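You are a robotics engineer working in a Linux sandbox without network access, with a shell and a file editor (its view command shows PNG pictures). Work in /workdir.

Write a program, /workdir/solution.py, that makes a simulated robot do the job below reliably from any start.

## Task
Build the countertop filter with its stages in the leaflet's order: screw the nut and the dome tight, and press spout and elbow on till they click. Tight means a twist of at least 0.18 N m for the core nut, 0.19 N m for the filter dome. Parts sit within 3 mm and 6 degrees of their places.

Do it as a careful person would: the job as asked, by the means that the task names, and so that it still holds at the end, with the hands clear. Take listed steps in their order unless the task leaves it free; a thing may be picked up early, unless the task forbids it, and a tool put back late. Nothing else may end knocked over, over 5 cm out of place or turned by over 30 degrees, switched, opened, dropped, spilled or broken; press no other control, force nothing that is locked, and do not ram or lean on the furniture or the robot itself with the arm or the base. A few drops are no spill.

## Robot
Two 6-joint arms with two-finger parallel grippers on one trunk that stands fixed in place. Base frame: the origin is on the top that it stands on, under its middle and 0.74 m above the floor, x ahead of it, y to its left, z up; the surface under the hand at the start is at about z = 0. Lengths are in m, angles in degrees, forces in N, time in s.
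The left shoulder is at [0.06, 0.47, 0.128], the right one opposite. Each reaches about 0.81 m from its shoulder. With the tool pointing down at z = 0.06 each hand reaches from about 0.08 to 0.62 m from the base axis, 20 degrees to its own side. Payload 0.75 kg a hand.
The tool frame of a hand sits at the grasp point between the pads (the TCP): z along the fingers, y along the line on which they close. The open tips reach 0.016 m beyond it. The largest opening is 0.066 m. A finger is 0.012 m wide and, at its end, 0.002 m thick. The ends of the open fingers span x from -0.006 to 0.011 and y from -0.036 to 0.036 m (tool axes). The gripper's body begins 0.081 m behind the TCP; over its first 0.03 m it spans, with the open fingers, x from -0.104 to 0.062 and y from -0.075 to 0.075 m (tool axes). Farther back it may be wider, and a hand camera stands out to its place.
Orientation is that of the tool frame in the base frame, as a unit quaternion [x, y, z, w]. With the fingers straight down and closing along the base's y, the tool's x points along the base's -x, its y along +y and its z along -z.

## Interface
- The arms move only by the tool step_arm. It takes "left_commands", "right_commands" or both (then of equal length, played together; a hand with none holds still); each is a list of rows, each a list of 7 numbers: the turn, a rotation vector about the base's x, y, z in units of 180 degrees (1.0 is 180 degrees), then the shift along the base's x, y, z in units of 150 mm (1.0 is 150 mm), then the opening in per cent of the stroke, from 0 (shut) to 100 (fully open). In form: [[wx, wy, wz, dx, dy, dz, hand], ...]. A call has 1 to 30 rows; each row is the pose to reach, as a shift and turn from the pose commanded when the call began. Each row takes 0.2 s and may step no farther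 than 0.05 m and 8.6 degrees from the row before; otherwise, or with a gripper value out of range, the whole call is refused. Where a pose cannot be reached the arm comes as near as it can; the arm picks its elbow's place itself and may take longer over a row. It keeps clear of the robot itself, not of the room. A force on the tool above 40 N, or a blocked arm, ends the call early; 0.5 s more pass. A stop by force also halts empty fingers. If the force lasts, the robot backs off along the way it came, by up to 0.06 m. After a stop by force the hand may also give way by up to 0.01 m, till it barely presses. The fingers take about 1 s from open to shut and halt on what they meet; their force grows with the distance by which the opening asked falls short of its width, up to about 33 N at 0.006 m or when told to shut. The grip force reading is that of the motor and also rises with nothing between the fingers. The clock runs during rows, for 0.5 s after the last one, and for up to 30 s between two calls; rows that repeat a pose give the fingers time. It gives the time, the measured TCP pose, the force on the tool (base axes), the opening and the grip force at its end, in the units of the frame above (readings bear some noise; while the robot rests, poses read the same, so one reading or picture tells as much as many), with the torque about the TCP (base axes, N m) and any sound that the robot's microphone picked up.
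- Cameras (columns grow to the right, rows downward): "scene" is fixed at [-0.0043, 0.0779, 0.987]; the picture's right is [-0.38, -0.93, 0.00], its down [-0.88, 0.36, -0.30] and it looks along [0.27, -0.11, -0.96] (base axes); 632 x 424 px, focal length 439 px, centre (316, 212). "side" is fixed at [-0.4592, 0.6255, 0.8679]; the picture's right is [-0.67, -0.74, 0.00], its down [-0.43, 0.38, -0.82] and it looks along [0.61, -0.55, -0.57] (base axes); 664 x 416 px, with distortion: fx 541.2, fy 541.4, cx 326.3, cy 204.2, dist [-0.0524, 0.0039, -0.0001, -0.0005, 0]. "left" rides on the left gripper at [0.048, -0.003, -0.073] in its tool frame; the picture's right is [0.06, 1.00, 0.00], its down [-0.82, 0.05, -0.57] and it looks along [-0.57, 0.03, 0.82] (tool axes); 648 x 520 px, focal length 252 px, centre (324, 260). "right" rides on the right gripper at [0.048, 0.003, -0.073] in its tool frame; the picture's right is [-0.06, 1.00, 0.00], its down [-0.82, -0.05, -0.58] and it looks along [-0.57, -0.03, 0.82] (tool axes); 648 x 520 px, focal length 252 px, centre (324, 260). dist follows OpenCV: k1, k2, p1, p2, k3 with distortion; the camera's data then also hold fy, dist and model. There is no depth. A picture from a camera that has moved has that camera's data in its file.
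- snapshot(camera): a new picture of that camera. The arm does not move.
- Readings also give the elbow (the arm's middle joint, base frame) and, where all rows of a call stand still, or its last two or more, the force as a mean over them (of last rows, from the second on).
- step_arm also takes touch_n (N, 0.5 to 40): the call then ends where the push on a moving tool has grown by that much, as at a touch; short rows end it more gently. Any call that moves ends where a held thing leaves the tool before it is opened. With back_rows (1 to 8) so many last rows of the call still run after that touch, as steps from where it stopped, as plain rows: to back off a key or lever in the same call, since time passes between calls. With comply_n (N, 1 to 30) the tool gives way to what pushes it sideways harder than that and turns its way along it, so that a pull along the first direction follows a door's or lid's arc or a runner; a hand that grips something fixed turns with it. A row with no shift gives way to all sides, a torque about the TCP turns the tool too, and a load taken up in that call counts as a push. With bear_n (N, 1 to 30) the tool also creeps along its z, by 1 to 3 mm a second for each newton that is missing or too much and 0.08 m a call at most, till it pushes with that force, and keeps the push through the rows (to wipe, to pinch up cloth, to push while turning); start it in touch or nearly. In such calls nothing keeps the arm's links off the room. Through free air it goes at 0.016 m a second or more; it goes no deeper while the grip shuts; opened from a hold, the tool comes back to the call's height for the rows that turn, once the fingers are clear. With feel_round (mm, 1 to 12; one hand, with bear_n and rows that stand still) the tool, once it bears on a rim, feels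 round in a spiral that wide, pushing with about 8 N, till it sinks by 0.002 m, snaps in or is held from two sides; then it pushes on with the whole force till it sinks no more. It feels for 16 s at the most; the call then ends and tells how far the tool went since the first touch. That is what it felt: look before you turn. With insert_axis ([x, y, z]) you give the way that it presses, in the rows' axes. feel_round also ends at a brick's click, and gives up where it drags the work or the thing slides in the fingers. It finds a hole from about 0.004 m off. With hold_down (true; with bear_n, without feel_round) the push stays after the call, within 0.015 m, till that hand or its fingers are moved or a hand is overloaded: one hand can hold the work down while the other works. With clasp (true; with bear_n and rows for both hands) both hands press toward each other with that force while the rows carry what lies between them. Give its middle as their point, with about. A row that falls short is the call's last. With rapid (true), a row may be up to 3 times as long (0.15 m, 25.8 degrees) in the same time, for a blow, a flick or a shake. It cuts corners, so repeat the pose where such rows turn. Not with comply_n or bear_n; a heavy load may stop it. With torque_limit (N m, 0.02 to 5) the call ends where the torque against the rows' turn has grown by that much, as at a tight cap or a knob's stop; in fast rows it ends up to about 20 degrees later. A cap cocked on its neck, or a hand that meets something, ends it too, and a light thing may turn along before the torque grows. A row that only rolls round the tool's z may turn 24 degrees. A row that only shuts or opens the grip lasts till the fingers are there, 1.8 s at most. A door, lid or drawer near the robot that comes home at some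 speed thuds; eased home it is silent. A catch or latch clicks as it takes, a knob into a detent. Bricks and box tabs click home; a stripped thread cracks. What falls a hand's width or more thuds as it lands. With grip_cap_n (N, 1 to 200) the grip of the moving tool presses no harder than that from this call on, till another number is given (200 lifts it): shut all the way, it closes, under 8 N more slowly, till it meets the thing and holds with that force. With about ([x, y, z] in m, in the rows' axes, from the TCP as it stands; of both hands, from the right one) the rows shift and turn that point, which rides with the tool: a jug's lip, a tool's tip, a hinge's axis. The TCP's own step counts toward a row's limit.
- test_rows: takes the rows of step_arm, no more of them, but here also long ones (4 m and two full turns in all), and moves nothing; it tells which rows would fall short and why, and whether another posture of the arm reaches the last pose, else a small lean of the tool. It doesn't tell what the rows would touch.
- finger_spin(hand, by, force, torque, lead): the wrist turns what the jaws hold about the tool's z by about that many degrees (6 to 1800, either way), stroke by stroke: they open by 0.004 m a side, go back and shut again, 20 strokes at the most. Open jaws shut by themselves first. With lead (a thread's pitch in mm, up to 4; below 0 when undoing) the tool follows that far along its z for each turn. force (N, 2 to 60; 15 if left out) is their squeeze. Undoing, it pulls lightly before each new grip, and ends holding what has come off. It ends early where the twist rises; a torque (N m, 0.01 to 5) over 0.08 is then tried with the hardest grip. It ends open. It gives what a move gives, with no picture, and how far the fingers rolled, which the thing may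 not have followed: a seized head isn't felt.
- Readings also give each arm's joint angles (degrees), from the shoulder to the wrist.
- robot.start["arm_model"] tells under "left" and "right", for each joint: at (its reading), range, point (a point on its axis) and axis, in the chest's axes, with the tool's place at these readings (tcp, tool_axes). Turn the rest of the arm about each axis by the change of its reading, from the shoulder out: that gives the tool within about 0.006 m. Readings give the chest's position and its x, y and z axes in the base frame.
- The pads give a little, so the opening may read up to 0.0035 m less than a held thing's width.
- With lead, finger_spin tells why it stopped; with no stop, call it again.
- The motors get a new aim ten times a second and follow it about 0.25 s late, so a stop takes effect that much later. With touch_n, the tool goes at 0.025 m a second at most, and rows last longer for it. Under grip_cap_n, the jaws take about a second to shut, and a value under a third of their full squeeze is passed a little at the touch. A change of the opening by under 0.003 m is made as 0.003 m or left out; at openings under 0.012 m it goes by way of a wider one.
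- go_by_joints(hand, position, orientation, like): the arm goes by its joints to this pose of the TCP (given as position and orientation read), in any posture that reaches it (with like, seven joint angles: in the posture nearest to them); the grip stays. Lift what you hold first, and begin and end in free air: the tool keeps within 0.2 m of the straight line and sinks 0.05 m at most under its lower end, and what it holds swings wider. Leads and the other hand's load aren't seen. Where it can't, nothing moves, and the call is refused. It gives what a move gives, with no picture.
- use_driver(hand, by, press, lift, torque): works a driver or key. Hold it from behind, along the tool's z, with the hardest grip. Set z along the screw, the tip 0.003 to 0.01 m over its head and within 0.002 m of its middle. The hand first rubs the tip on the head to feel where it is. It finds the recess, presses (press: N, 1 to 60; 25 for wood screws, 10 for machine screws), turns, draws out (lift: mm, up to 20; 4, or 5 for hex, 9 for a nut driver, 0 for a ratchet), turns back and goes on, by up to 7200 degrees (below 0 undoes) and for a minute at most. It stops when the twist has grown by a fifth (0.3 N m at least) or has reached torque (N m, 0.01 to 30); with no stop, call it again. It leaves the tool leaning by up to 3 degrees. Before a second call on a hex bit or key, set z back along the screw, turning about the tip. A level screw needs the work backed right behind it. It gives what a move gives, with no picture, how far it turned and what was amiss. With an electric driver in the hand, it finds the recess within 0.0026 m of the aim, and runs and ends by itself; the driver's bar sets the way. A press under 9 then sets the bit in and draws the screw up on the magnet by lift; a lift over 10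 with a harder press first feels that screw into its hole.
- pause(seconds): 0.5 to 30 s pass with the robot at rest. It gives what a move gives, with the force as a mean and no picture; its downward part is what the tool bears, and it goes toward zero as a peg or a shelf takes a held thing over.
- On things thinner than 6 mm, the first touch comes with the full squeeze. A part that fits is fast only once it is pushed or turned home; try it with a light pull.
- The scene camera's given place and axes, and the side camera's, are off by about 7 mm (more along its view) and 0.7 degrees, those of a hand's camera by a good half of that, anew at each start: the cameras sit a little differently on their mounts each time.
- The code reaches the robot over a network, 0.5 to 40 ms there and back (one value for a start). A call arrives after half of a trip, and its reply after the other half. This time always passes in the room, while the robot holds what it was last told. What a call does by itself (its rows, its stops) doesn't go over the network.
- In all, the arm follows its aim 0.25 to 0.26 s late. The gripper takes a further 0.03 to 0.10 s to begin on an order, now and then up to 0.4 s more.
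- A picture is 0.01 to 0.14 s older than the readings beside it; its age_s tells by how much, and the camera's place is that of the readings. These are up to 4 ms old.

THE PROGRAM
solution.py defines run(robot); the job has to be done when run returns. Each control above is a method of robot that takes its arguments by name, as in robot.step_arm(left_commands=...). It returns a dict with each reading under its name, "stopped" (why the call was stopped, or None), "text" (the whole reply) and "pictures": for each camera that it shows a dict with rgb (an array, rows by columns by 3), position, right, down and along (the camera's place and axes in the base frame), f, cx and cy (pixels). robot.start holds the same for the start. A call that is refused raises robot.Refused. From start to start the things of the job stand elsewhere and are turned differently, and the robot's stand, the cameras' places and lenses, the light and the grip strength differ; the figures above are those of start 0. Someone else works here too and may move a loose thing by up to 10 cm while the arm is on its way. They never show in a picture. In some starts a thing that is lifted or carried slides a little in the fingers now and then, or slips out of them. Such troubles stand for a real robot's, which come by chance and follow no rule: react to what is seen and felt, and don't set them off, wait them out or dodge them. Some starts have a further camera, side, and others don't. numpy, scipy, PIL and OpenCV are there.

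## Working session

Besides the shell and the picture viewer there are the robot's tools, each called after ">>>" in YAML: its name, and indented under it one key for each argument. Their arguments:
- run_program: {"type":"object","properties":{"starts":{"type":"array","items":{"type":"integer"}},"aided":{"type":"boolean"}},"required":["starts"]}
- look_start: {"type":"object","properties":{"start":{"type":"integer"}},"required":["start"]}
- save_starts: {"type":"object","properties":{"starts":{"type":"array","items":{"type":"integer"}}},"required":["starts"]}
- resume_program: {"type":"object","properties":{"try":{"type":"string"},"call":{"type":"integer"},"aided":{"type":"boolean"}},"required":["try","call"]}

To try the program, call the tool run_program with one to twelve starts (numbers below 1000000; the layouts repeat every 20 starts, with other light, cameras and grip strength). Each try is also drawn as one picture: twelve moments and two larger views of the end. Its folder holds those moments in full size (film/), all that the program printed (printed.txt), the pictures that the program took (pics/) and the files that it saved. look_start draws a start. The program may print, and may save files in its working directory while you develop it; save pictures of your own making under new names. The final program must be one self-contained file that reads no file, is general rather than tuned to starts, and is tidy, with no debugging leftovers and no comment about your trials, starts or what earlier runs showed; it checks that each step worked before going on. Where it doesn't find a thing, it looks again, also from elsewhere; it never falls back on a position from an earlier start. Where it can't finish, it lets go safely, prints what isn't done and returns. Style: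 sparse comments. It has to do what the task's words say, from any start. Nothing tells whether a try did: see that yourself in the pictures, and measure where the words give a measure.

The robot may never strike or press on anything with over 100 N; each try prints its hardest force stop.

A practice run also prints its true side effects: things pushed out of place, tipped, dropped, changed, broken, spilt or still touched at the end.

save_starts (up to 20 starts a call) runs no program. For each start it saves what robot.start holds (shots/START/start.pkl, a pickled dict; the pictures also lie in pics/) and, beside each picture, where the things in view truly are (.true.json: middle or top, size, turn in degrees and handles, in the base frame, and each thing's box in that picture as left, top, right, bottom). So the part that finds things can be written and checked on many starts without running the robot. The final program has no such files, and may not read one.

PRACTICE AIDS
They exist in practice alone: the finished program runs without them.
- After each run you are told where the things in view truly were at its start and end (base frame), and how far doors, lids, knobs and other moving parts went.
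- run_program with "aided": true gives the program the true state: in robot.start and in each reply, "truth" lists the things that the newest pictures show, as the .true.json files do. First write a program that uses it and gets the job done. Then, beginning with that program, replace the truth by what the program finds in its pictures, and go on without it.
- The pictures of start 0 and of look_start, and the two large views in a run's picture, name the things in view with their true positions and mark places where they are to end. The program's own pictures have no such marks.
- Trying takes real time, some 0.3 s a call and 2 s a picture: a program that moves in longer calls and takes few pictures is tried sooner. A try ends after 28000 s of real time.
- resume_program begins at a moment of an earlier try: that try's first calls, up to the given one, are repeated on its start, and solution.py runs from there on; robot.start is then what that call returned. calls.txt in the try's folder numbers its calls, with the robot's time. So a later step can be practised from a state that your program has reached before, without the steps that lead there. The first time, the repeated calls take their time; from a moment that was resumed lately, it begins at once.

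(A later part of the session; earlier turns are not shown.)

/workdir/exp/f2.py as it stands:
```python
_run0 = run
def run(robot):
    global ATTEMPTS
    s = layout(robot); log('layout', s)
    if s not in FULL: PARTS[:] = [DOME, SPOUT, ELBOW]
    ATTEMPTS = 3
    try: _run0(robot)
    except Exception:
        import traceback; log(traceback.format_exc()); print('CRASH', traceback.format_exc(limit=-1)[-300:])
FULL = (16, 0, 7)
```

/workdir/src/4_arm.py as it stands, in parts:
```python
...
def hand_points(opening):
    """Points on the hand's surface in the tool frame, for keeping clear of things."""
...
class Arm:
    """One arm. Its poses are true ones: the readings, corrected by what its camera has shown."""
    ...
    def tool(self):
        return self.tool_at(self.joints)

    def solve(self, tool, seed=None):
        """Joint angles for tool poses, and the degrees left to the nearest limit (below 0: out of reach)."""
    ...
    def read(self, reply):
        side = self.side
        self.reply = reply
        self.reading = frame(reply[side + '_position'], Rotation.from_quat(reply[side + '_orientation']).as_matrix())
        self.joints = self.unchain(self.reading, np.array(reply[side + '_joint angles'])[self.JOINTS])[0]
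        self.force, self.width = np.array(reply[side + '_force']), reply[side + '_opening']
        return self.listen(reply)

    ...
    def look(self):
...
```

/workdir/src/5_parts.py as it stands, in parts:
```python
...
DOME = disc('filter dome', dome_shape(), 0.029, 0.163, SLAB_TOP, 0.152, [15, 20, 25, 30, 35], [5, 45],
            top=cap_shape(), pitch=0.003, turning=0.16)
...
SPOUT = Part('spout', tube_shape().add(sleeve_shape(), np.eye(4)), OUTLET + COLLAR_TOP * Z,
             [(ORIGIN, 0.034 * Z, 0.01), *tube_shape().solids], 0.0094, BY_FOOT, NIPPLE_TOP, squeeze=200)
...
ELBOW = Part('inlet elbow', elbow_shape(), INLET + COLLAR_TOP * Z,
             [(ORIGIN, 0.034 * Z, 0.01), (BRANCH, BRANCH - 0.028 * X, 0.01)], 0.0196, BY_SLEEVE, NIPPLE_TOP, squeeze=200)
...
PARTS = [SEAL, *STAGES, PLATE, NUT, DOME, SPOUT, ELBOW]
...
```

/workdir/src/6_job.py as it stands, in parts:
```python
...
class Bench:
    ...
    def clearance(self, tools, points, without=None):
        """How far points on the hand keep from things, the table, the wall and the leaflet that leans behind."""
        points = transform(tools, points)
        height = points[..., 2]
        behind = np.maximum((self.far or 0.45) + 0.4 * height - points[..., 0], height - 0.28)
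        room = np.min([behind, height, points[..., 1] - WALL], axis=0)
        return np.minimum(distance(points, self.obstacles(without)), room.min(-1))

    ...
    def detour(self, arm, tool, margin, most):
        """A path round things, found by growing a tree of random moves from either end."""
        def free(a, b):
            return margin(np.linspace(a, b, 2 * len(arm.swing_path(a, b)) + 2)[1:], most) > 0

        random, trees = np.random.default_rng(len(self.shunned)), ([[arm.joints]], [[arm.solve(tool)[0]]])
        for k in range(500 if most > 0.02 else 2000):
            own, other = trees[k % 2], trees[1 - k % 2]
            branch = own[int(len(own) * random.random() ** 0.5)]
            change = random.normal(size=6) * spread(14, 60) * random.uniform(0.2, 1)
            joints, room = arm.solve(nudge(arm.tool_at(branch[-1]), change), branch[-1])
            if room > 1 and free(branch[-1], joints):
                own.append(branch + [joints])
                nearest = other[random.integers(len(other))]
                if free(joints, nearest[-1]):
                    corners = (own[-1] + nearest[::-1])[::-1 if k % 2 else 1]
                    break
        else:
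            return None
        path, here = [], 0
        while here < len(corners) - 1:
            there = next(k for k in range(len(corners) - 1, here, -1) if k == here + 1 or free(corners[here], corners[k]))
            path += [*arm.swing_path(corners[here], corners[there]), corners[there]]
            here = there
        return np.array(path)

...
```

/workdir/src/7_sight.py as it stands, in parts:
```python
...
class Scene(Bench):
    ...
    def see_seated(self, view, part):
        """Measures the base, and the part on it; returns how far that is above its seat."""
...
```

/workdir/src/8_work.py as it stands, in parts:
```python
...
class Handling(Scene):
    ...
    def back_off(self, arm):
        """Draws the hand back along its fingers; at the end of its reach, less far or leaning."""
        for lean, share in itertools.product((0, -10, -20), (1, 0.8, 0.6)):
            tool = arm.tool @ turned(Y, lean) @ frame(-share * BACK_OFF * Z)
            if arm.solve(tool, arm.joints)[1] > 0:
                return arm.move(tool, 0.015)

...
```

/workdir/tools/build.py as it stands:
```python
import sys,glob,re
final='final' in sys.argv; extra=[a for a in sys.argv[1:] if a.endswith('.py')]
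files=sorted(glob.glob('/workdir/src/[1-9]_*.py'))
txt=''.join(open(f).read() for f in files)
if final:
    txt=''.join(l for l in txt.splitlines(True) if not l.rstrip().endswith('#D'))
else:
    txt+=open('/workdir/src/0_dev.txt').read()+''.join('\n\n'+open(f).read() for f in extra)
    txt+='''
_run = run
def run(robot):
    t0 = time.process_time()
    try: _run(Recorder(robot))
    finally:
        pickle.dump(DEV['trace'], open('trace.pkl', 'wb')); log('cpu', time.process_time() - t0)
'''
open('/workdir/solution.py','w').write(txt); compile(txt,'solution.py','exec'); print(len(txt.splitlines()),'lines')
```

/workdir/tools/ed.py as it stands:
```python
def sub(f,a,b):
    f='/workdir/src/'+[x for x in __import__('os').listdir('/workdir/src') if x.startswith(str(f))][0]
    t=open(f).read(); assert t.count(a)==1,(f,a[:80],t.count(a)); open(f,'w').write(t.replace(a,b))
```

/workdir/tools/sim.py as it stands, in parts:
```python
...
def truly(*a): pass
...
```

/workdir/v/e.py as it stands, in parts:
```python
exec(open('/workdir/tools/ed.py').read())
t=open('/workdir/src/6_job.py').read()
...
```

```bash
    def assembly(self):
        shape = Shape().add(BASE, np.eye(4))
        for part in self.built:
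            shape.add(part.shape, part.seat)
        return shape

    def survey(self):
        """Finds the base and the loose parts with the scene camera."""
        for arm in self.arms.values():
            self.park(arm)
        view = View(self.robot.snapshot(camera='scene')['pictures']['scene'])
        low, high = np.array([0.08, -0.55]), np.array([0.55, 0.55])
        if self.base is None:
            guesses = [pose for _, pose in scan(view, BASE, low, high, 0, ALL_ROUND, 0.005, 1)]
        else:
            centre, yaws = self.base[:2, 3], heading(self.base[:, 0]) + np.arange(-60, 61, 10)
            guesses = [self.base] + [pose for shape in (BASE, self.assembly())
                                     for _, pose in scan(view, shape, centre - 0.13, centre + 0.13, 0, yaws, 0.005, 1)]
        fits = [refine(view, self.assembly(), guess, spread((0.1, 0.1, 4), (3, 3, 0.1))) for guess in guesses]
        if not fits:
            raise Trouble('the base is not to be seen')
        self.base = levelled(max(fits, key=lambda fit: fit.quality).pose)
        log('base', 1000 * self.base[:3, 3], heading(self.base[:, 0]), [round(float(f.quality), 2) for f in fits])  #D
        mask(view, placed(BASE_BULK, self.base))
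        for part in self.mounted:
            mask(view, placed(part.bulk, self.where(part)))
        for part in (DOME, *STAGES, ELBOW, SEAL, NUT, PLATE):
            if part not in self.mounted and part is not self.held:
                yaws = [0] if part.round else np.arange(0, 360, 45)
                for score, pose in scan(view, part.shape, low, high, part.rests, yaws, 0.003, 1):
                    self.places[part] = pose
                    mask(view, placed(part.bulk, pose))
                    log(part.name, 1000 * pose[:2, 3], float(score))  #D
        self.far = self.far or max(pose[0, 3] for pose in self.places.values()) + 0.07

    def calibrate(self, arm):
        arm.opening = FULL_OPENING
        arm.find_mount()
        shape, place, sightings = self.assembly(), self.base[:3, 3], []
        for side, lean, reach, roll in ((0, 15, 0.31, 0), (0, 15, 0.29, 60), (0, 15, 0.29, -60), (45, 30, 0.26, 20),
                                        (-45, 30, 0.26, -20), (0, 45, 0.22, 0), (0, 25, 0.25, 0)):
            try:
                view = self.look_at(arm, place + 0.03 * Z, side, lean, reach, roll)
            except Trouble as trouble:
                log(trouble)  #D
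                continue
            rough = spread((3, 3, 5), (20, 20, 8)) if len(sightings) < 3 else spread(1.2, 5)
            fit = refine(view, shape, self.base, rough, 4000, 3)
            note('base', view, fit)  #D
            if fit.quality > 0.5:
                sightings.append((view, fit))
                self.base, misfits = arm.calibrate(sightings, place)
        if len(sightings) < 4 or misfits.max() > 16:
            raise Trouble(f'the {arm.side} camera does not show the base where it should be')
        arm.calibrated = True

    def see_base(self, view):
        fit = locate(view, self.assembly(), self.base, spread((0.3, 0.3, 1.5), (3, 3, 1)), spread((0.3, 0.3, 12), (8, 8, 1)))
        note('base', view, fit, 'moved', 1000 * gap(self.base, fit.pose)[3:])  #D
        if fit.quality < 0.5:
            raise Trouble('the base is not where it was')
        self.base = levelled(fit.pose)

    def see_held(self, arm, view):
        """Measures how the part sits in the fingers, and leaves it out of the picture."""
        part, place, masked = self.held, view.place, view.free
        shape = Shape(part.shape.roughness).add(part.shape, frame(-PAD) @ self.grasp)
        view.place = frame(-PAD) @ arm.mount
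        if part is SPOUT:
            fit = locate(view, shape, np.eye(4), spread((0.5, 2, 1), (1.5, 0.3, 1.5)), spread((0.5, 12, 5), (4, 0.3, 4)))
        else:
            view.free = view.bare
            fit = locate(view, shape, np.eye(4), spread(3, 2), spread(12, 5), 2)
        note('held', view, fit, 'turned', np.degrees(gap(np.eye(4), fit.pose)[:3]))  #D
        if fit.quality < 0.45:
            raise Trouble(f'the {part.name} is not to be seen in the hand')
        self.grasp = frame(PAD) @ fit.pose @ frame(-PAD) @ self.grasp
        view.place, view.free = place, masked
        mask(view, placed(part.bulk, arm.tool @ self.grasp))

    def see_seated(self, view, part):
        """Measures the base, and the part on it; returns how far that is above its seat."""
        whole = view.free.copy()
        mask(view, placed(part.bulk, self.where(part)))
        self.see_base(view)
        view.free, guess = whole, raised(self.base @ part.seat, self.mounted[part][2, 3] - part.level)
        tilt, yaw = 0.02 if part.pitch else 1.5, 0.01 if part.round else 4
        near = spread((tilt, tilt, yaw), (1.5, 1.5, 3))
        fit = locate(view, part.top, guess, near, 3 * near)
        off = gap(self.base @ part.seat, fit.pose)
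        note('seated', view, fit, 'off', 1000 * off[3:], np.degrees(off[:3]))  #D
        if fit.quality < 0.5 or fit.colour < 0.12 or np.linalg.norm(off[3:5]) > 0.008:
            raise Trouble(f'the {part.name} is not to be seen on the base')
        self.mounted[part] = inverse(self.base) @ fit.pose
        return off[5]

    def seek(self, arm, part):
        """Looks, from several sides, whether a part that has left the hand is on its seat or over it."""
        heights = np.arange(0, part.entry + 0.002 - part.level, 0.002)[:, None] * Z
        self.mounted.pop(part, None)
        for side in (0, 50, -50):
            try:
                middle = transform(self.base @ part.seat, part.height / 2 * Z)
                view = self.look_at(arm, middle, side, 25, 0.27 + part.height / 4)
                poses = frame(heights) @ part.seat
                self.mounted[part] = poses[match(view, part.top, self.base @ poses, 0.002).argmax()]
                self.see_seated(view, part)
                self.places.pop(part, None)
                return
            except Trouble as trouble:
                log('   seek:', trouble)  #D
                self.mounted.pop(part, None)

    def spot(self, view, part, reach):
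        """Looks for a loose part within reach of where it was. Returns whether it is there."""
        centre, yaws = self.places[part][:2, 3], [0] if part.round else np.arange(0, 360, 15)
        for _, pose in scan(view, part.shape, centre - reach, centre + reach, part.rests, yaws, 0.003, 2):
            fit = refine(view, part.shape, pose, spread((0.5, 0.5, 0.01 if part.round else 8), (3, 3, 2)))
            note('spot ' + part.name, view, fit)  #D
            if fit.quality > 0.5 and fit.colour > (0.1 if part is ELBOW else 0.25):
                self.places[part] = levelled(fit.pose)
                return True
        return False

    def spot_spout(self, view, centre):
        leans = frame(ORIGIN, rotation(np.radians(1.7) * np.r_[[ORIGIN], spokes(Z, 10)]))
        turns = (leans[:, None] @ turned(Z, np.arange(0, 360, 3.0))).reshape(-1, 4, 4)
        for _, pose in scan(view, SOCKET, centre - 0.16, centre + 0.16, SPOUT.rests, [0], 0.003, 3):
            foot = refine(view, SOCKET, pose, spread((0.3, 0.3, 0.01), (3, 3, 1)))
            if foot.quality > 0.6:
                poses = upright(foot.pose[:3, 3]) @ turns
                poses = poses[np.argsort(-match(view, SPOUT.shape, poses, 0.0015, 200))[:8]]
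                fit = max((Fit(view, SOCKETED, pose, spread((1, 1, 3), 1), pose) for pose in poses), key=lambda f: f.quality)
                note('spot spout', view, fit)  #D
                if fit.quality > 0.77 and fit.count > 115:
                    self.places[SPOUT] = fit.pose
                    return True
        return False

    def find_spout(self, arm):
        """The spout is too thin for the scene camera, and stands among the parts that go on last."""
        near = [pose for part, pose in self.places.items() if part in (PLATE, NUT, DOME, ELBOW, SPOUT)]
        centre = np.mean(near or [self.taken_from], axis=0)[:3, 3]
        for side, lean in ((-25, 30), (25, 30), (-50, 35), (0, 20), (50, 35)):
            if self.spot_spout(self.look_at(arm, centre + 0.06 * Z, side, lean, 0.32), centre[:2]):
                return
        raise Trouble('the spout is not to be seen')

    def inspect(self, arm, part):
        """Looks over the part and its neighbours before the hand goes down among them."""
        if part not in self.places:
            raise Trouble(f'the {part.name} is not to be seen')
        arm.opening = FULL_OPENING
        target = self.places[part][:3, 3]
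        view = self.look_at(arm, target + part.height / 3 * Z, 0, 15, 0.27 + part.height / 4)
        for other, pose in list(self.places.items()):
            shown = view.free[view.index(view.project(pose[:3, 3] + other.height / 3 * Z))]
            if other is not SPOUT and (other is part or shown and np.linalg.norm(pose[:3, 3] - target) < 0.2):
                if not (self.spot(view, other, 0.018) or self.spot(view, other, 0.13)) and other is part:
                    raise Trouble(f'the {part.name} is not where it was')
E
cat > src/8_work.py <<'E'


SHOULDER = 0.148


class Handling(Scene):
    """Takes parts up and brings them to the base."""

    def plan(self, arm, part):
        """The grasp that suits both the part's place and its seat."""
        holds = part.grasps
        if self.places[part][2, 3] < 0.008:
            holds = frame(np.maximum(0.0005 - transform(holds, TIP)[..., 2:], 0) * Z) @ holds
        there = self.cost(arm, self.base @ part.seat @ holds, part.width + 0.01, part, part.entry + 0.015 - part.level)
        cost = self.cost(arm, self.places[part] @ holds, part.width + 0.02, part, 0.05) + part.penalty
        cost += there.min(1, keepdims=True) if part.round else there
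        log('plan', part.name, np.array(np.unravel_index(cost.argmin(), cost.shape)), part.penalty.flat[cost.argmin()], cost.min())  #D
        if cost.min() > 20:
            raise Trouble(f'there is no room to grasp the {part.name}')
        self.firm = not part.penalty.flat[cost.argmin()]
        return holds.reshape(-1, 4, 4)[cost.argmin()]

    def pick(self, arm, part):
        self.inspect(arm, part)
        shape, sigma = SOCKETED if part is SPOUT else part.shape, spread((1, 1, 0.01 if part.round else 4), 3)
        for _ in range(4):
            guess, hold = self.places[part], self.plan(arm, part)
            arm.opening = min(part.width + 0.022, FULL_OPENING)
            hover = max(0.022, part.height + 0.008 - transform(hold, TIP)[2])
            self.travel(arm, guess @ (hold @ frame(-0.05 * Z) if part is SPOUT else raised(hold, hover)))
            view = arm.look()
            fit = locate(view, shape, guess, sigma, 3 * sigma)
            note(part.name, view, fit, 'moved', 1000 * gap(guess, fit.pose)[3:])  #D
            if fit.quality < 0.55:
                raise Trouble(f'the {part.name} is not where it was')
            self.places[part] = fit.pose if part is SPOUT else levelled(fit.pose)
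            if np.linalg.norm(gap(guess, fit.pose)[3:]) < 0.006:
                break
        if part is not SPOUT:
            arm.settle(self.places[part] @ raised(hold, hover - 0.008), 0.001, 0.004)
        self.taken_from = self.places[part]
        self.close_on(arm, part, hold)
        arm.move(raised(arm.tool, 0.045 if part is SPOUT else 0.025), 0.01, rest=0)
        if part is SPOUT:
            self.fixtures += placed(SOCKET.solids, self.taken_from)

    def close_on(self, arm, part, hold):
        goal = self.where(part) @ hold
        self.shunned.append(goal)
        if part is SPOUT:
            arm.settle(goal @ frame(-0.04 * Z), 0.0015, 0.004)
            arm.move(goal @ frame(-0.006 * Z), 0.012)
        if arm.lower(goal, 6) > 0.004:
            raise Trouble(f'the fingers are held up above the {part.name}')
        arm.settle(goal, 0.001, 0.002, 1)
        arm.grip(0, part.squeeze)
        log('gripped', 1000 * arm.width, arm.reply[arm.side + '_gripper_force'])  #D
        if not self.grips(arm, part):
            raise Trouble(f'the fingers did not close on the {part.name}')
        self.held, self.grasp = part, inverse(arm.tool) @ self.where(part)
        if part is SPOUT:
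            self.grasp = squared(self.grasp)
        self.shunned.pop()
        (self.mounted if part in self.mounted else self.places).pop(part)

    def grips(self, arm, part):
        return arm.opening == 0 and -0.005 < arm.width - part.width < 0.003

    def over(self, level, yaw=0.0):
        """The tool pose that holds the part over its seat at this height; a round one with the hand along yaw."""
        part, tool = self.held, inverse(self.grasp)
        if part.round:
            tool = turned(Z, yaw - facing(tool) - heading(self.base[:, 0])) @ tool
        return raised(self.base @ part.seat @ tool, level - part.level)

    def misplaced(self, arm):
        """How far the held part is beside its seat's axis, how high it is above the base, and how much it leans."""
        pose = inverse(self.base) @ arm.tool @ self.grasp
        return np.linalg.norm(pose[:2, 3] - self.held.seat[:2, 3]), pose[2, 3], angle(pose[:3, 2], Z)

    def see_both(self, arm):
        if not self.grips(arm, self.held):
            raise Trouble(f'the {self.held.name} has slipped out of the fingers')
        view = arm.look()
        self.see_held(arm, view)
        self.see_base(view)
        log('   misplaced', np.array(self.misplaced(arm)) * [1000, 1000, 1])  #D

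    def centre(self, arm, level, yaw, within):
        for _ in range(4):
            arm.settle(self.over(level, yaw), min(within, 0.0008), 0.002)
            self.see_both(arm)
            aside, _, lean = self.misplaced(arm)
            if aside < within and lean < 1.5:
                break

    def approach(self, arm, within):
        """Brings the held part just above what it goes over. Returns the hand's yaw there."""
        part = self.held
        tools = self.over(part.level, ALL_ROUND if part.round else 0).reshape(-1, 4, 4)
        yaw = ALL_ROUND[self.cost(arm, tools, part.width + 0.01, part, part.entry + 0.015 - part.level).argmin()]
        tool = self.over(part.entry + 0.015, yaw)
        away = rotate(tool, arm.mount[:3, 3]) if part.round else rotate(self.base, part.seat[:3, 3])
        shares = np.array([1, 0.7, 0.4, 0])
        tools = frame(np.outer(shares, (0.05 if part is DOME else 0.02) * unit(away * FLAT))) @ tool
        self.travel(arm, tools[(self.cost(arm, tools, part.width, part) - 2 * shares).argmin()])
        self.see_both(arm)
        self.centre(arm, part.entry + 0.006, yaw, within)
        checkpoint(self, part.name + ' above', yaw=yaw)  #D
        return yaw

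    def thread(self, arm, level, yaw, most, hop=0.0014):
        """Lowers the held part to this height. Where it is held up, it is lifted and tried a little aside."""
        ahead = unit(rotate(arm.tool, -arm.mount[:3, 3]) * FLAT)
        across, left = np.cross(Z, ahead), 0
        for shift in hop * np.array([ORIGIN, ahead, -ahead, across, -across]):
            goal = frame(shift) @ self.over(level, yaw)
            if left:
                arm.ease()
                arm.settle(raised(goal, left + 0.004), 0.0006, 0.002)
            if (left := arm.lower(goal, most)) < 0.004:
                self.base = frame(shift) @ self.base
                return
        raise Trouble(f'the {self.held.name} is held up above its seat')

    def release(self, arm, play=0.012):
        arm.ease()
        part, self.held = self.held, None
        self.mounted[part] = inverse(self.base) @ arm.tool @ self.grasp
        arm.grip(min(part.width + play, FULL_OPENING))

    def put_back(self, arm):
        """Sets the held part down where it came from."""
        part, tool = self.held, self.taken_from @ inverse(self.grasp)
        self.travel(arm, raised(tool, 0.04))
        arm.settle(raised(tool, 0.032))
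        arm.lower(raised(tool, -0.002), 6)
        arm.ease()
        self.held, self.places[part] = None, self.taken_from
        arm.grip(min(part.width + 0.02, FULL_OPENING))
        self.back_off(arm)

    def back_off(self, arm):
        """Draws the hand back along its fingers; at the end of its reach, less far or leaning."""
        for lean, share in itertools.product((0, -10, -20), (1, 0.8, 0.6)):
            tool = arm.tool @ turned(Y, lean) @ frame(-share * BACK_OFF * Z)
            if arm.solve(tool, arm.joints)[1] > 0:
                return arm.move(tool, 0.015)

    def come_to(self, arms, part, holds, opening):
        """Brings the best placed arm in front of a part that is on the base. Returns it and its hold."""
        holds = holds.reshape(-1, 4, 4)
        costs = [self.cost(arm, self.where(part) @ holds, opening, part, BACK_OFF) for arm in arms]
        chosen, best = np.unravel_index(np.argmin(costs + np.arange(len(arms))[:, None]), np.shape(costs))
        log('come to', part.name, arms[chosen].side, np.min(costs, 1))  #D
        if costs[chosen][best] > 20:
            raise Trouble(f'there is no room to get at the {part.name}')
        arm = self.take_turn(arms[chosen])
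        arm.opening = max(opening, 0.03)
        self.travel(arm, self.where(part) @ holds[best] @ frame(-BACK_OFF * Z))
        self.see_seated(arm.look(), part)
        return arm, holds[best]

    def take_turn(self, arm):
        """Gets the other arm out of the way, and this one ready."""
        self.park(next(other for other in self.arms.values() if other is not arm))
        if not arm.calibrated:
            self.calibrate(arm)
        return arm

    def withdraw(self):
        """Gets the hands clear after a step went wrong. A held part is lifted off the base, unless it is nearly home."""
        if self.held and not any(self.grips(arm, self.held) for arm in self.arms.values()):
            self.held = None
        for arm in self.arms.values():
            arm.ease()
            if self.held and self.grips(arm, self.held):
                aside, level, _ = self.misplaced(arm)
                if aside < 0.004 and level < self.held.level + 0.007:
                    self.release(arm, 0.02)
                    self.back_off(arm)
                elif aside < 0.03 and level < self.held.entry + 0.01:
                    arm.move(raised(arm.tool, self.held.entry + 0.015 - level), 0.01)
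            elif self.clearance(arm.tool, hand_points(arm.width)) < 0.02:
                arm.grip(min(max(arm.width + 0.012, 0.03), FULL_OPENING))
                self.back_off(arm)
E
cat > src/9_job.py <<'E'


SNUG, TIGHT = 0.12, 0.26
STROKE = 165
ATTEMPTS = 5


class Job(Handling):
    """Each part is put on, and then made fast."""

    def slide_on(self, arm, part):
        yaw = self.approach(arm, 0.0012)
        self.thread(arm, max(SHOULDER - 0.008, part.level), yaw, 7)
        arm.lower(self.over(part.level - 0.0005, yaw), 12, 0.025)
        self.release(arm)
        self.back_off(arm)
        self.see_seated(arm.look(), part)

    def push_on(self, arm, part):
        """The seal is a snug fit: it has to meet the core's shoulder squarely."""
        yaw = self.approach(arm, 0.0012)
        self.centre(arm, SHOULDER + 0.005, yaw, 0.0006)
        for most in (10, 18, 25, 32):
            arm.lower(self.over(SHOULDER - 0.014, yaw), most, 0.006)
            self.see_both(arm)
            aside, level, lean = self.misplaced(arm)
            if level < SHOULDER - 0.008 or lean > 4 or aside > 0.0028:
                break
        if level > SHOULDER - 0.008:
            raise Trouble('the seal does not go onto the core')
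        arm.lower(self.over(part.level, yaw), 28, 0.018, 0.008)
        self.release(arm)

    def press_down(self, arm, part):
        """Presses on a disc with a fingertip on either side of the core, till it is seen to be seated."""
        if part is not SEAL and self.mounted[part][2, 3] < part.level + 0.002:
            return
        yaw = facing(arm.tool)
        for ahead in (0, 0.002, -0.002):
            tool = pointing(self.base[:3, 3], yaw, 38) @ frame(-TIP - ahead * X)
            arm.settle(raised(tool, self.mounted[part][2, 3] + part.height + 0.008), 0.001)
            arm.grip(0.022)
            arm.lower(raised(tool, part.level + part.height - 0.004), 25, 0.008, 0)
            self.mounted[part] = frame((transform(arm.tool, TIP)[2] - self.base[2, 3] - part.height) * Z)
            arm.ease()
            arm.opening = 0.05
            self.back_off(arm)
            if self.see_seated(arm.look(), part) < 0.0018:
                return
        raise Trouble(f'the {part.name} does not go down')

    def set_nut(self, arm, part):
        self.thread(arm, part.level + 0.006, self.approach(arm, 0.001), 5)
        self.release(arm, 0.028)

    def set_dome(self, arm, part):
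        yaw = self.approach(arm, 0.001)
        self.thread(arm, SHOULDER - 0.014, yaw, 6)
        for level in (0.115, 0.05):
            arm.lower(self.over(level, yaw), 6, 0.025)
            self.see_both(arm)
        self.thread(arm, part.level + 0.005, yaw, 6)
        self.release(arm)

    def stand_over(self, arm, part):
        """Brings the axis about which the open hand rolls onto that of the nut or the dome."""
        hold = self.where(part)[:3, 3] * FLAT + (self.base[2, 3] + part.level + part.turning) * Z
        arm.settle(pointing(hold, facing(arm.tool), 0) @ frame(arm.offset * FLAT), 0.0008, 0.003, 0.8)
        arm.relax()

    def turn(self, arm, part, to, step, twist):
        """One stroke clockwise, pushing down so that the base stays put. Returns whether the twist stopped it."""
        opening = arm.opening
        arm.grip(0)
        tell(arm, 'grip')  #D
        if not self.grips(arm, part):
            raise Trouble(f'the fingers did not close on the {part.name}')
        arm.move(arm.tool, push=12 if twist == TIGHT else 9)
        tell(arm, 'push')  #D
        stopped = arm.roll(to, step, torque_limit=twist)
        tell(arm, 'turned')  #D
        arm.relax()
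        arm.grip(opening)
        truly(self.robot, arm.side, part.name, 'filter base')  #D
        return 'torque' in (stopped or '')

    def tighten(self, arm, part):
        """Turns in long strokes till the part seats, then slowly up to the twist."""
        snug = tight = False
        for _ in range(18):
            left = self.see_seated(arm.look(), part)
            self.stand_over(arm, part)
            snug, tight = snug and left < 0.002, tight and left < 0.002
            if tight:
                arm.roll(0)
                arm.move(arm.tool @ turned(Y, -20))
                return self.back_off(arm)
            if not snug or arm.joints[5] > STROKE - 40:
                arm.roll(arm.joints[5] - 180 if snug else -STROKE)
                self.stand_over(arm, part)
            if snug:
                checkpoint(self, part.name + ' snug')  #D
                snug = tight = self.turn(arm, part, arm.joints[5] + 40, 2, TIGHT)
            else:
                snug = self.turn(arm, part, STROKE, 11.5 if left < part.pitch + 0.001 else 23, SNUG)
        raise Trouble(f'the {part.name} does not get tight')

    def plug_on(self, arm, part):
        self.approach(arm, 0.001)
        self.thread(arm, part.level + 0.002, 0, 6)
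        truly(self.robot, arm.side, part.name, 'filter base')  #D
        self.push_home(arm, part, 32 if self.firm else 13 if part is SPOUT else 9)

    def clicked(self):
        return any(arm.clicked for arm in self.arms.values())

    def push_home(self, arm, part, most):
        if not self.clicked():
            arm.lower(self.over(part.level - 0.008), most, 0.004, 0)
        self.release(arm, 0.02 if part is SPOUT else 0.012)
        self.mounted[part] = part.seat
        self.back_off(arm)
        truly(self.robot, arm.side, part.name, 'filter base')  #D
        self.see_seated(arm.look(), part)

    def press_home(self, arm, part):
        """Till it has clicked, presses on the spout's sleeve or on top of the elbow, with either hand."""
        arms = [arm, self.arms['left']]
        for _ in range(2):
            if self.clicked():
                break
            checkpoint(self, part.name + ' loose')  #D
            arm, hold = self.come_to(arms, part, BY_FOOT if part is SPOUT else ON_TOP, 0.03 if part is SPOUT else 0)
            if part is SPOUT:
                self.close_on(arm, part, hold)
                self.push_home(arm, part, 32)
            else:
                arm.grip(0, 10)
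                arm.settle(raised(self.where(part) @ hold, 0.006), 0.001)
                arm.lower(raised(self.base @ part.seat @ hold, -0.006), 32, 0.004, 0)
                arm.ease()
                arm.opening = 0.04
                self.back_off(arm)
                truly(self.robot, arm.side, part.name, 'filter base')  #D
                self.see_seated(arm.look(), part)
        if not self.clicked():
            raise Trouble(f'the {part.name} does not click')

    def recover(self, arm, part, attempt):
        """Finds out where things are after a step went wrong."""
        self.withdraw()
        if self.held and attempt % 2 == 0 and part is not SPOUT:
            self.put_back(arm)
        in_doubt = not self.held and (part not in self.places or attempt > 2)
        self.survey()
        if in_doubt and arm.calibrated and not self.clicked():
            self.seek(arm, part)
        if part is SPOUT:
            self.places.pop(part, None)

    def install(self, part):
        arm = self.arms['left' if part in (SEAL, *STAGES) else 'right']
        put_on, make_fast = {
            SEAL: (self.push_on, self.press_down), NUT: (self.set_nut, self.tighten), DOME: (self.set_dome, self.tighten),
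            SPOUT: (self.plug_on, self.press_home), ELBOW: (self.plug_on, self.press_home),
        }.get(part, (self.slide_on, self.press_down))
        self.shunned = []
        for hand in self.arms.values():
            hand.clicked = False
        for attempt in range(ATTEMPTS):
            try:
                if attempt:
                    self.recover(arm, part, attempt)
                self.take_turn(arm)
                if arm.side == 'right' and SPOUT not in (*self.places, *self.mounted, self.held):
                    self.find_spout(arm)
                if part not in self.mounted:
                    if not self.held:
                        checkpoint(self, part.name)  #D
                        self.pick(arm, part)
                    put_on(arm, part)
                elif part.round:
                    self.come_to([arm], part, part.grasps, min(part.width + 0.028, FULL_OPENING))
                make_fast(arm, part)
                self.mounted[part] = part.seat
                return self.built.append(part)
            except Trouble as trouble:
                log('TROUBLE', trouble)  #D
                reason = trouble
        raise reason

    def leave(self):
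        """Sets down what is still held, and takes both hands away."""
        for _ in range(2):
            try:
                if len(self.built) < len(PARTS):
                    self.withdraw()
                for arm in self.arms.values():
                    if self.held and self.grips(arm, self.held):
                        self.put_back(arm)
                    self.park(arm)
                return
            except Trouble as trouble:
                print(f'While taking the hands away: {trouble}.')


def run(robot):
    job = Job(robot)
    try:
        job.survey()
        for part in PARTS:
            job.install(part)
    except Trouble as trouble:
        print('Not done:', ', '.join(part.name for part in PARTS if part not in job.built), f'({trouble}).')
    job.leave()
E
python3 - <<'E'
import re
t=open('/workdir/tools/sim.py').read()
t=t.replace("JOB[0].places[NOW[0]]=JOB[0].base@NOW[0].seat","JOB[0].mounted[NOW[0]]=NOW[0].seat")
open('/workdir/tools/sim.py','w').write(t)
E
python3 tools/sim.py 0 10 13 14 16
```

```text
0 calls 316 t 575 cpu 22 tight ['D287:44', 'D297:38'] plans 3.00 2.16 []
10 calls 330 t 594 cpu 14 tight [] plans 8.23 2.67 []
13 calls 333 t 603 cpu 107 tight ['298 -99.0', 'D286:30', 'D298:0.01', 'D298:None'] plans 6.54 3.42 ['TROUBLE the right arm did not get there: no clear way']
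14 calls 334 t 611 cpu 125 tight ['298 -99.0', 'D298:0.01', 'D298:None'] plans 6.71 3.50 ['TROUBLE the right arm did not get there: no clear way']
Not done: spout, inlet elbow (the right arm cannot reach that far).
While taking the hands away: the right arm cannot reach that far.
While taking the hands away: the right arm cannot reach that far.
16 calls 296 t 531 cpu 24 tight ['D287:43'] plans 0.62 5.58 ['TROUBLE the right arm cannot reach that far', 'TROUBLE the right arm cannot reach that far', 'TROUBLE the right arm cannot reach that far']
```

```bash
cd /workdir; for s in 13 16; do echo == $s; awk '$1>=278 && $1<=302' v/sim$s.txt | grep -v "lower\|settle" | sed 's/  */ /g' | cut -c1-150 | head -40; done
```

```text
== 13
279 494.4 ===== spout
279 494.4 travel right [ 363.26 -366.55 275.25] margin 4.0 [ 22.95 114.92] 12
280 497.6 plan spout [111] 2.00 6.54
280 497.6 travel right [ 362.6 -357.54 130.8 ] margin 1.4 [114.92 29.66] 12
285 505.6 gripped 8.40 0
286 507.4 detour 0.03
286 507.4 travel right [439.37 -27.9 146.8 ] margin 0.9 [17.51 15.02] 30
288 515.0 misplaced [20.01 58.32 0.01]
289 516.2 misplaced [ 0.02 49.29 0.01]
289 516.2 ===== spout above
298 527.8 ===== spout loose
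298 527.8 come to spout left [40.13 1.77]
298 527.8 detour 0.03
298 527.8 detour 0.01
298 527.8 travel right [ 200. -459.9 287.9] margin -99.0 [12. 50.1] None
298 527.8 TROUBLE the right arm did not get there: no clear way
302 532.2 travel right [ 200. -459.9 287.9] margin 4.0 [ 9.17 50.1 ] 23
== 16
280 498.0 ===== spout
280 498.0 travel right [ 345.8 -388.14 275.25] margin 4.0 [ 23.01 114.9 ] 13
281 501.4 plan spout [7] 0.00 5.58
281 501.4 travel right [ 408.71 -394.65 99.15] margin 3.0 [114.91 14.52] 25
286 512.2 gripped 8.40 0
287 514.0 detour 0.03
287 514.0 travel right [388.62 28.65 112.71] margin 3.2 [17.5 12.01] 43
289 524.2 misplaced [19.92 58.28 0.01]
290 525.4 TROUBLE the right arm cannot reach that far
291 526.4 TROUBLE the right arm cannot reach that far
292 527.4 TROUBLE the right arm cannot reach that far
293 528.4 TROUBLE the right arm cannot reach that far
294 529.4 TROUBLE the right arm cannot reach that far
```

```bash
cd /workdir; cat > /tmp/dbg.py <<'E'
PARTS[:]=[DOME,SPOUT,ELBOW]
_st=Arm.straight
def straight(s,tool,*a,**k):
    try: return _st(s,tool,*a,**k)
    except Trouble:
        print('now',s.joints,'goal',s.solve(tool,s.joints),s.solve(tool),1000*tool[:3,3],1000*s.tool[:3,3],s.limits.T); raise
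Arm.straight=straight
E
python3 tools/sim.py 16 /tmp/dbg.py | head -12
```

```text
16 calls 131 t 251 cpu 11 tight ['D 82:41'] plans 11.51 2.34 []
```

```bash
cd /workdir; sed -i 1d /tmp/dbg.py; python3 tools/sim.py 16 /tmp/dbg.py | head -12
```

```text
now [ 67.29  78.65 -18.47 -38.46 113.57  72.86] goal (array([ 67.29,  79.99, -19.12, -38.69, 113.67,  72.48]), array(-21.12)) (array([ 67.29,  49.95,  41.58, -34.93,  88.9 ,  91.07]), array(20.05)) [384.85   9.01 103.71] [384.72   9.96 113.74] [[-175. -104.    2. -175. -105. -175.]
 [ 175.   70.  178.  175.  126.  175.]]
now [ 67.29  78.65 -18.47 -38.46 113.57  72.86] goal (array([ 67.29,  78.65, -18.47, -38.46, 113.57,  72.86]), array(-20.47)) (array([ 67.29,  49.25,  40.94, -34.76,  89.28,  90.98]), array(20.75)) [384.72   9.96 113.74] [384.72   9.96 113.74] [[-175. -104.    2. -175. -105. -175.]
 [ 175.   70.  178.  175.  126.  175.]]
now [ 67.29  78.65 -18.47 -38.46 113.57  72.86] goal (array([ 67.29,  78.65, -18.47, -38.46, 113.57,  72.86]), array(-20.47)) (array([ 67.29,  49.25,  40.94, -34.76,  89.28,  90.98]), array(20.75)) [384.72   9.96 113.74] [384.72   9.96 113.74] [[-175. -104.    2. -175. -105. -175.]
 [ 175.   70.  178.  175.  126.  175.]]
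now [ 67.29  78.65 -18.47 -38.46 113.57  72.86] goal (array([ 67.29,  78.65, -18.47, -38.46, 113.57,  72.86]), array(-20.47)) (array([ 67.29,  49.25,  40.94, -34.76,  89.28,  90.98]), array(20.75)) [384.72   9.96 113.74] [384.72   9.96 113.74] [[-175. -104.    2. -175. -105. -175.]
 [ 175.   70.  178.  175.  126.  175.]]
now [ 67.29  78.65 -18.47 -38.46 113.57  72.86] goal (array([ 67.29,  78.65, -18.47, -38.46, 113.57,  72.86]), array(-20.47)) (array([ 67.29,  49.25,  40.94, -34.76,  89.28,  90.98]), array(20.75)) [384.72   9.96 113.74] [384.72   9.96 113.74] [[-175. -104.    2. -175. -105. -175.]
 [ 175.   70.  178.  175.  126.  175.]]
Not done: spout, inlet elbow (the right arm cannot reach that far).
now [ 67.29  78.65 -18.47 -38.46 113.57  72.86] goal (array([ 67.29,  78.65, -18.47, -38.46, 113.57,  72.86]), array(-20.47)) (array([ 67.29,  49.25,  40.94, -34.76,  89.28,  90.98]), array(20.75)) [384.72   9.96 113.74] [384.72   9.96 113.74] [[-175. -104.    2. -175. -105. -175.]
```

```bash
cd /workdir; python3 - <<'E'
exec(open('/workdir/tools/ed.py').read())
sub(6,"            if room > 1 and free(branch[-1], joints):","            if room > 1 and joints[2] > min(branch[-1][2], 20) and free(branch[-1], joints):")
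sub(9,'''        truly(self.robot, arm.side, part.name, 'filter base')  #D
        self.see_seated(arm.look(), part)

    def press_home''','''        truly(self.robot, arm.side, part.name, 'filter base')  #D
        self.see_seated(arm.look(), part)
        if self.clearance(arm.tool, hand_points(arm.width)) < 0.015:
            self.back_off(arm)

    def press_home''')
E
timeout 570 python3 tools/sim.py 16 13 14 1 2 3 4 5 6 7 8 9 11 12 15 17 18 19
```

```text
16 calls 317 t 577 cpu 29 tight ['D287:50', 'D297:33'] plans 5.58 2.34 []
13 calls 328 t 592 cpu 15 tight ['D286:30'] plans 6.54 3.42 []
14 calls 329 t 600 cpu 16 tight [] plans 6.71 3.50 []
1 calls 323 t 579 cpu 18 tight ['D280:27', 'D313:60'] plans 5.11 9.49 []
2 calls 327 t 591 cpu 31 tight ['D305:39', 'D317:37'] plans 2.56 4.81 []
3 calls 327 t 589 cpu 72 tight ['306 -10.7', '317 -7.1', 'D306:0.01', 'D306:29', 'D317:0.01', 'D317:42'] plans 2.51 5.05 []
4 calls 325 t 585 cpu 38 tight ['D295:47', 'D305:30'] plans 4.48 2.27 []
5 calls 326 t 590 cpu 29 tight ['D287:48', 'D297:36'] plans 5.48 3.45 []
6 calls 324 t 579 cpu 16 tight ['D303:29'] plans 2.88 7.79 []
7 calls 326 t 584 cpu 14 tight [] plans 3.16 4.39 []
8 calls 323 t 584 cpu 19 tight ['D280:28', 'D303:28', 'D314:33'] plans 3.73 4.16 []
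9 calls 315 t 571 cpu 23 tight ['D287:40'] plans 3.01 2.16 []
11 calls 324 t 582 cpu 15 tight [] plans 2.67 3.03 []
12 calls 324 t 588 cpu 31 tight ['D280:21', 'D302:40', 'D314:30'] plans 2.57 3.91 []
15 calls 324 t 583 cpu 21 tight ['D280:26', 'D286:36', 'D297:29'] plans 2.91 2.92 []
17 calls 325 t 590 cpu 23 tight ['D280:21', 'D296:31'] plans 2.92 4.01 []
18 calls 327 t 590 cpu 16 tight ['D305:33'] plans 3.12 3.76 []
19 calls 327 t 592 cpu 13 tight ['D284:25'] plans 3.41 5.61 []
```

```bash
cd /workdir; python3 tools/build.py exp/f2.py
```

```text
1704 lines
```

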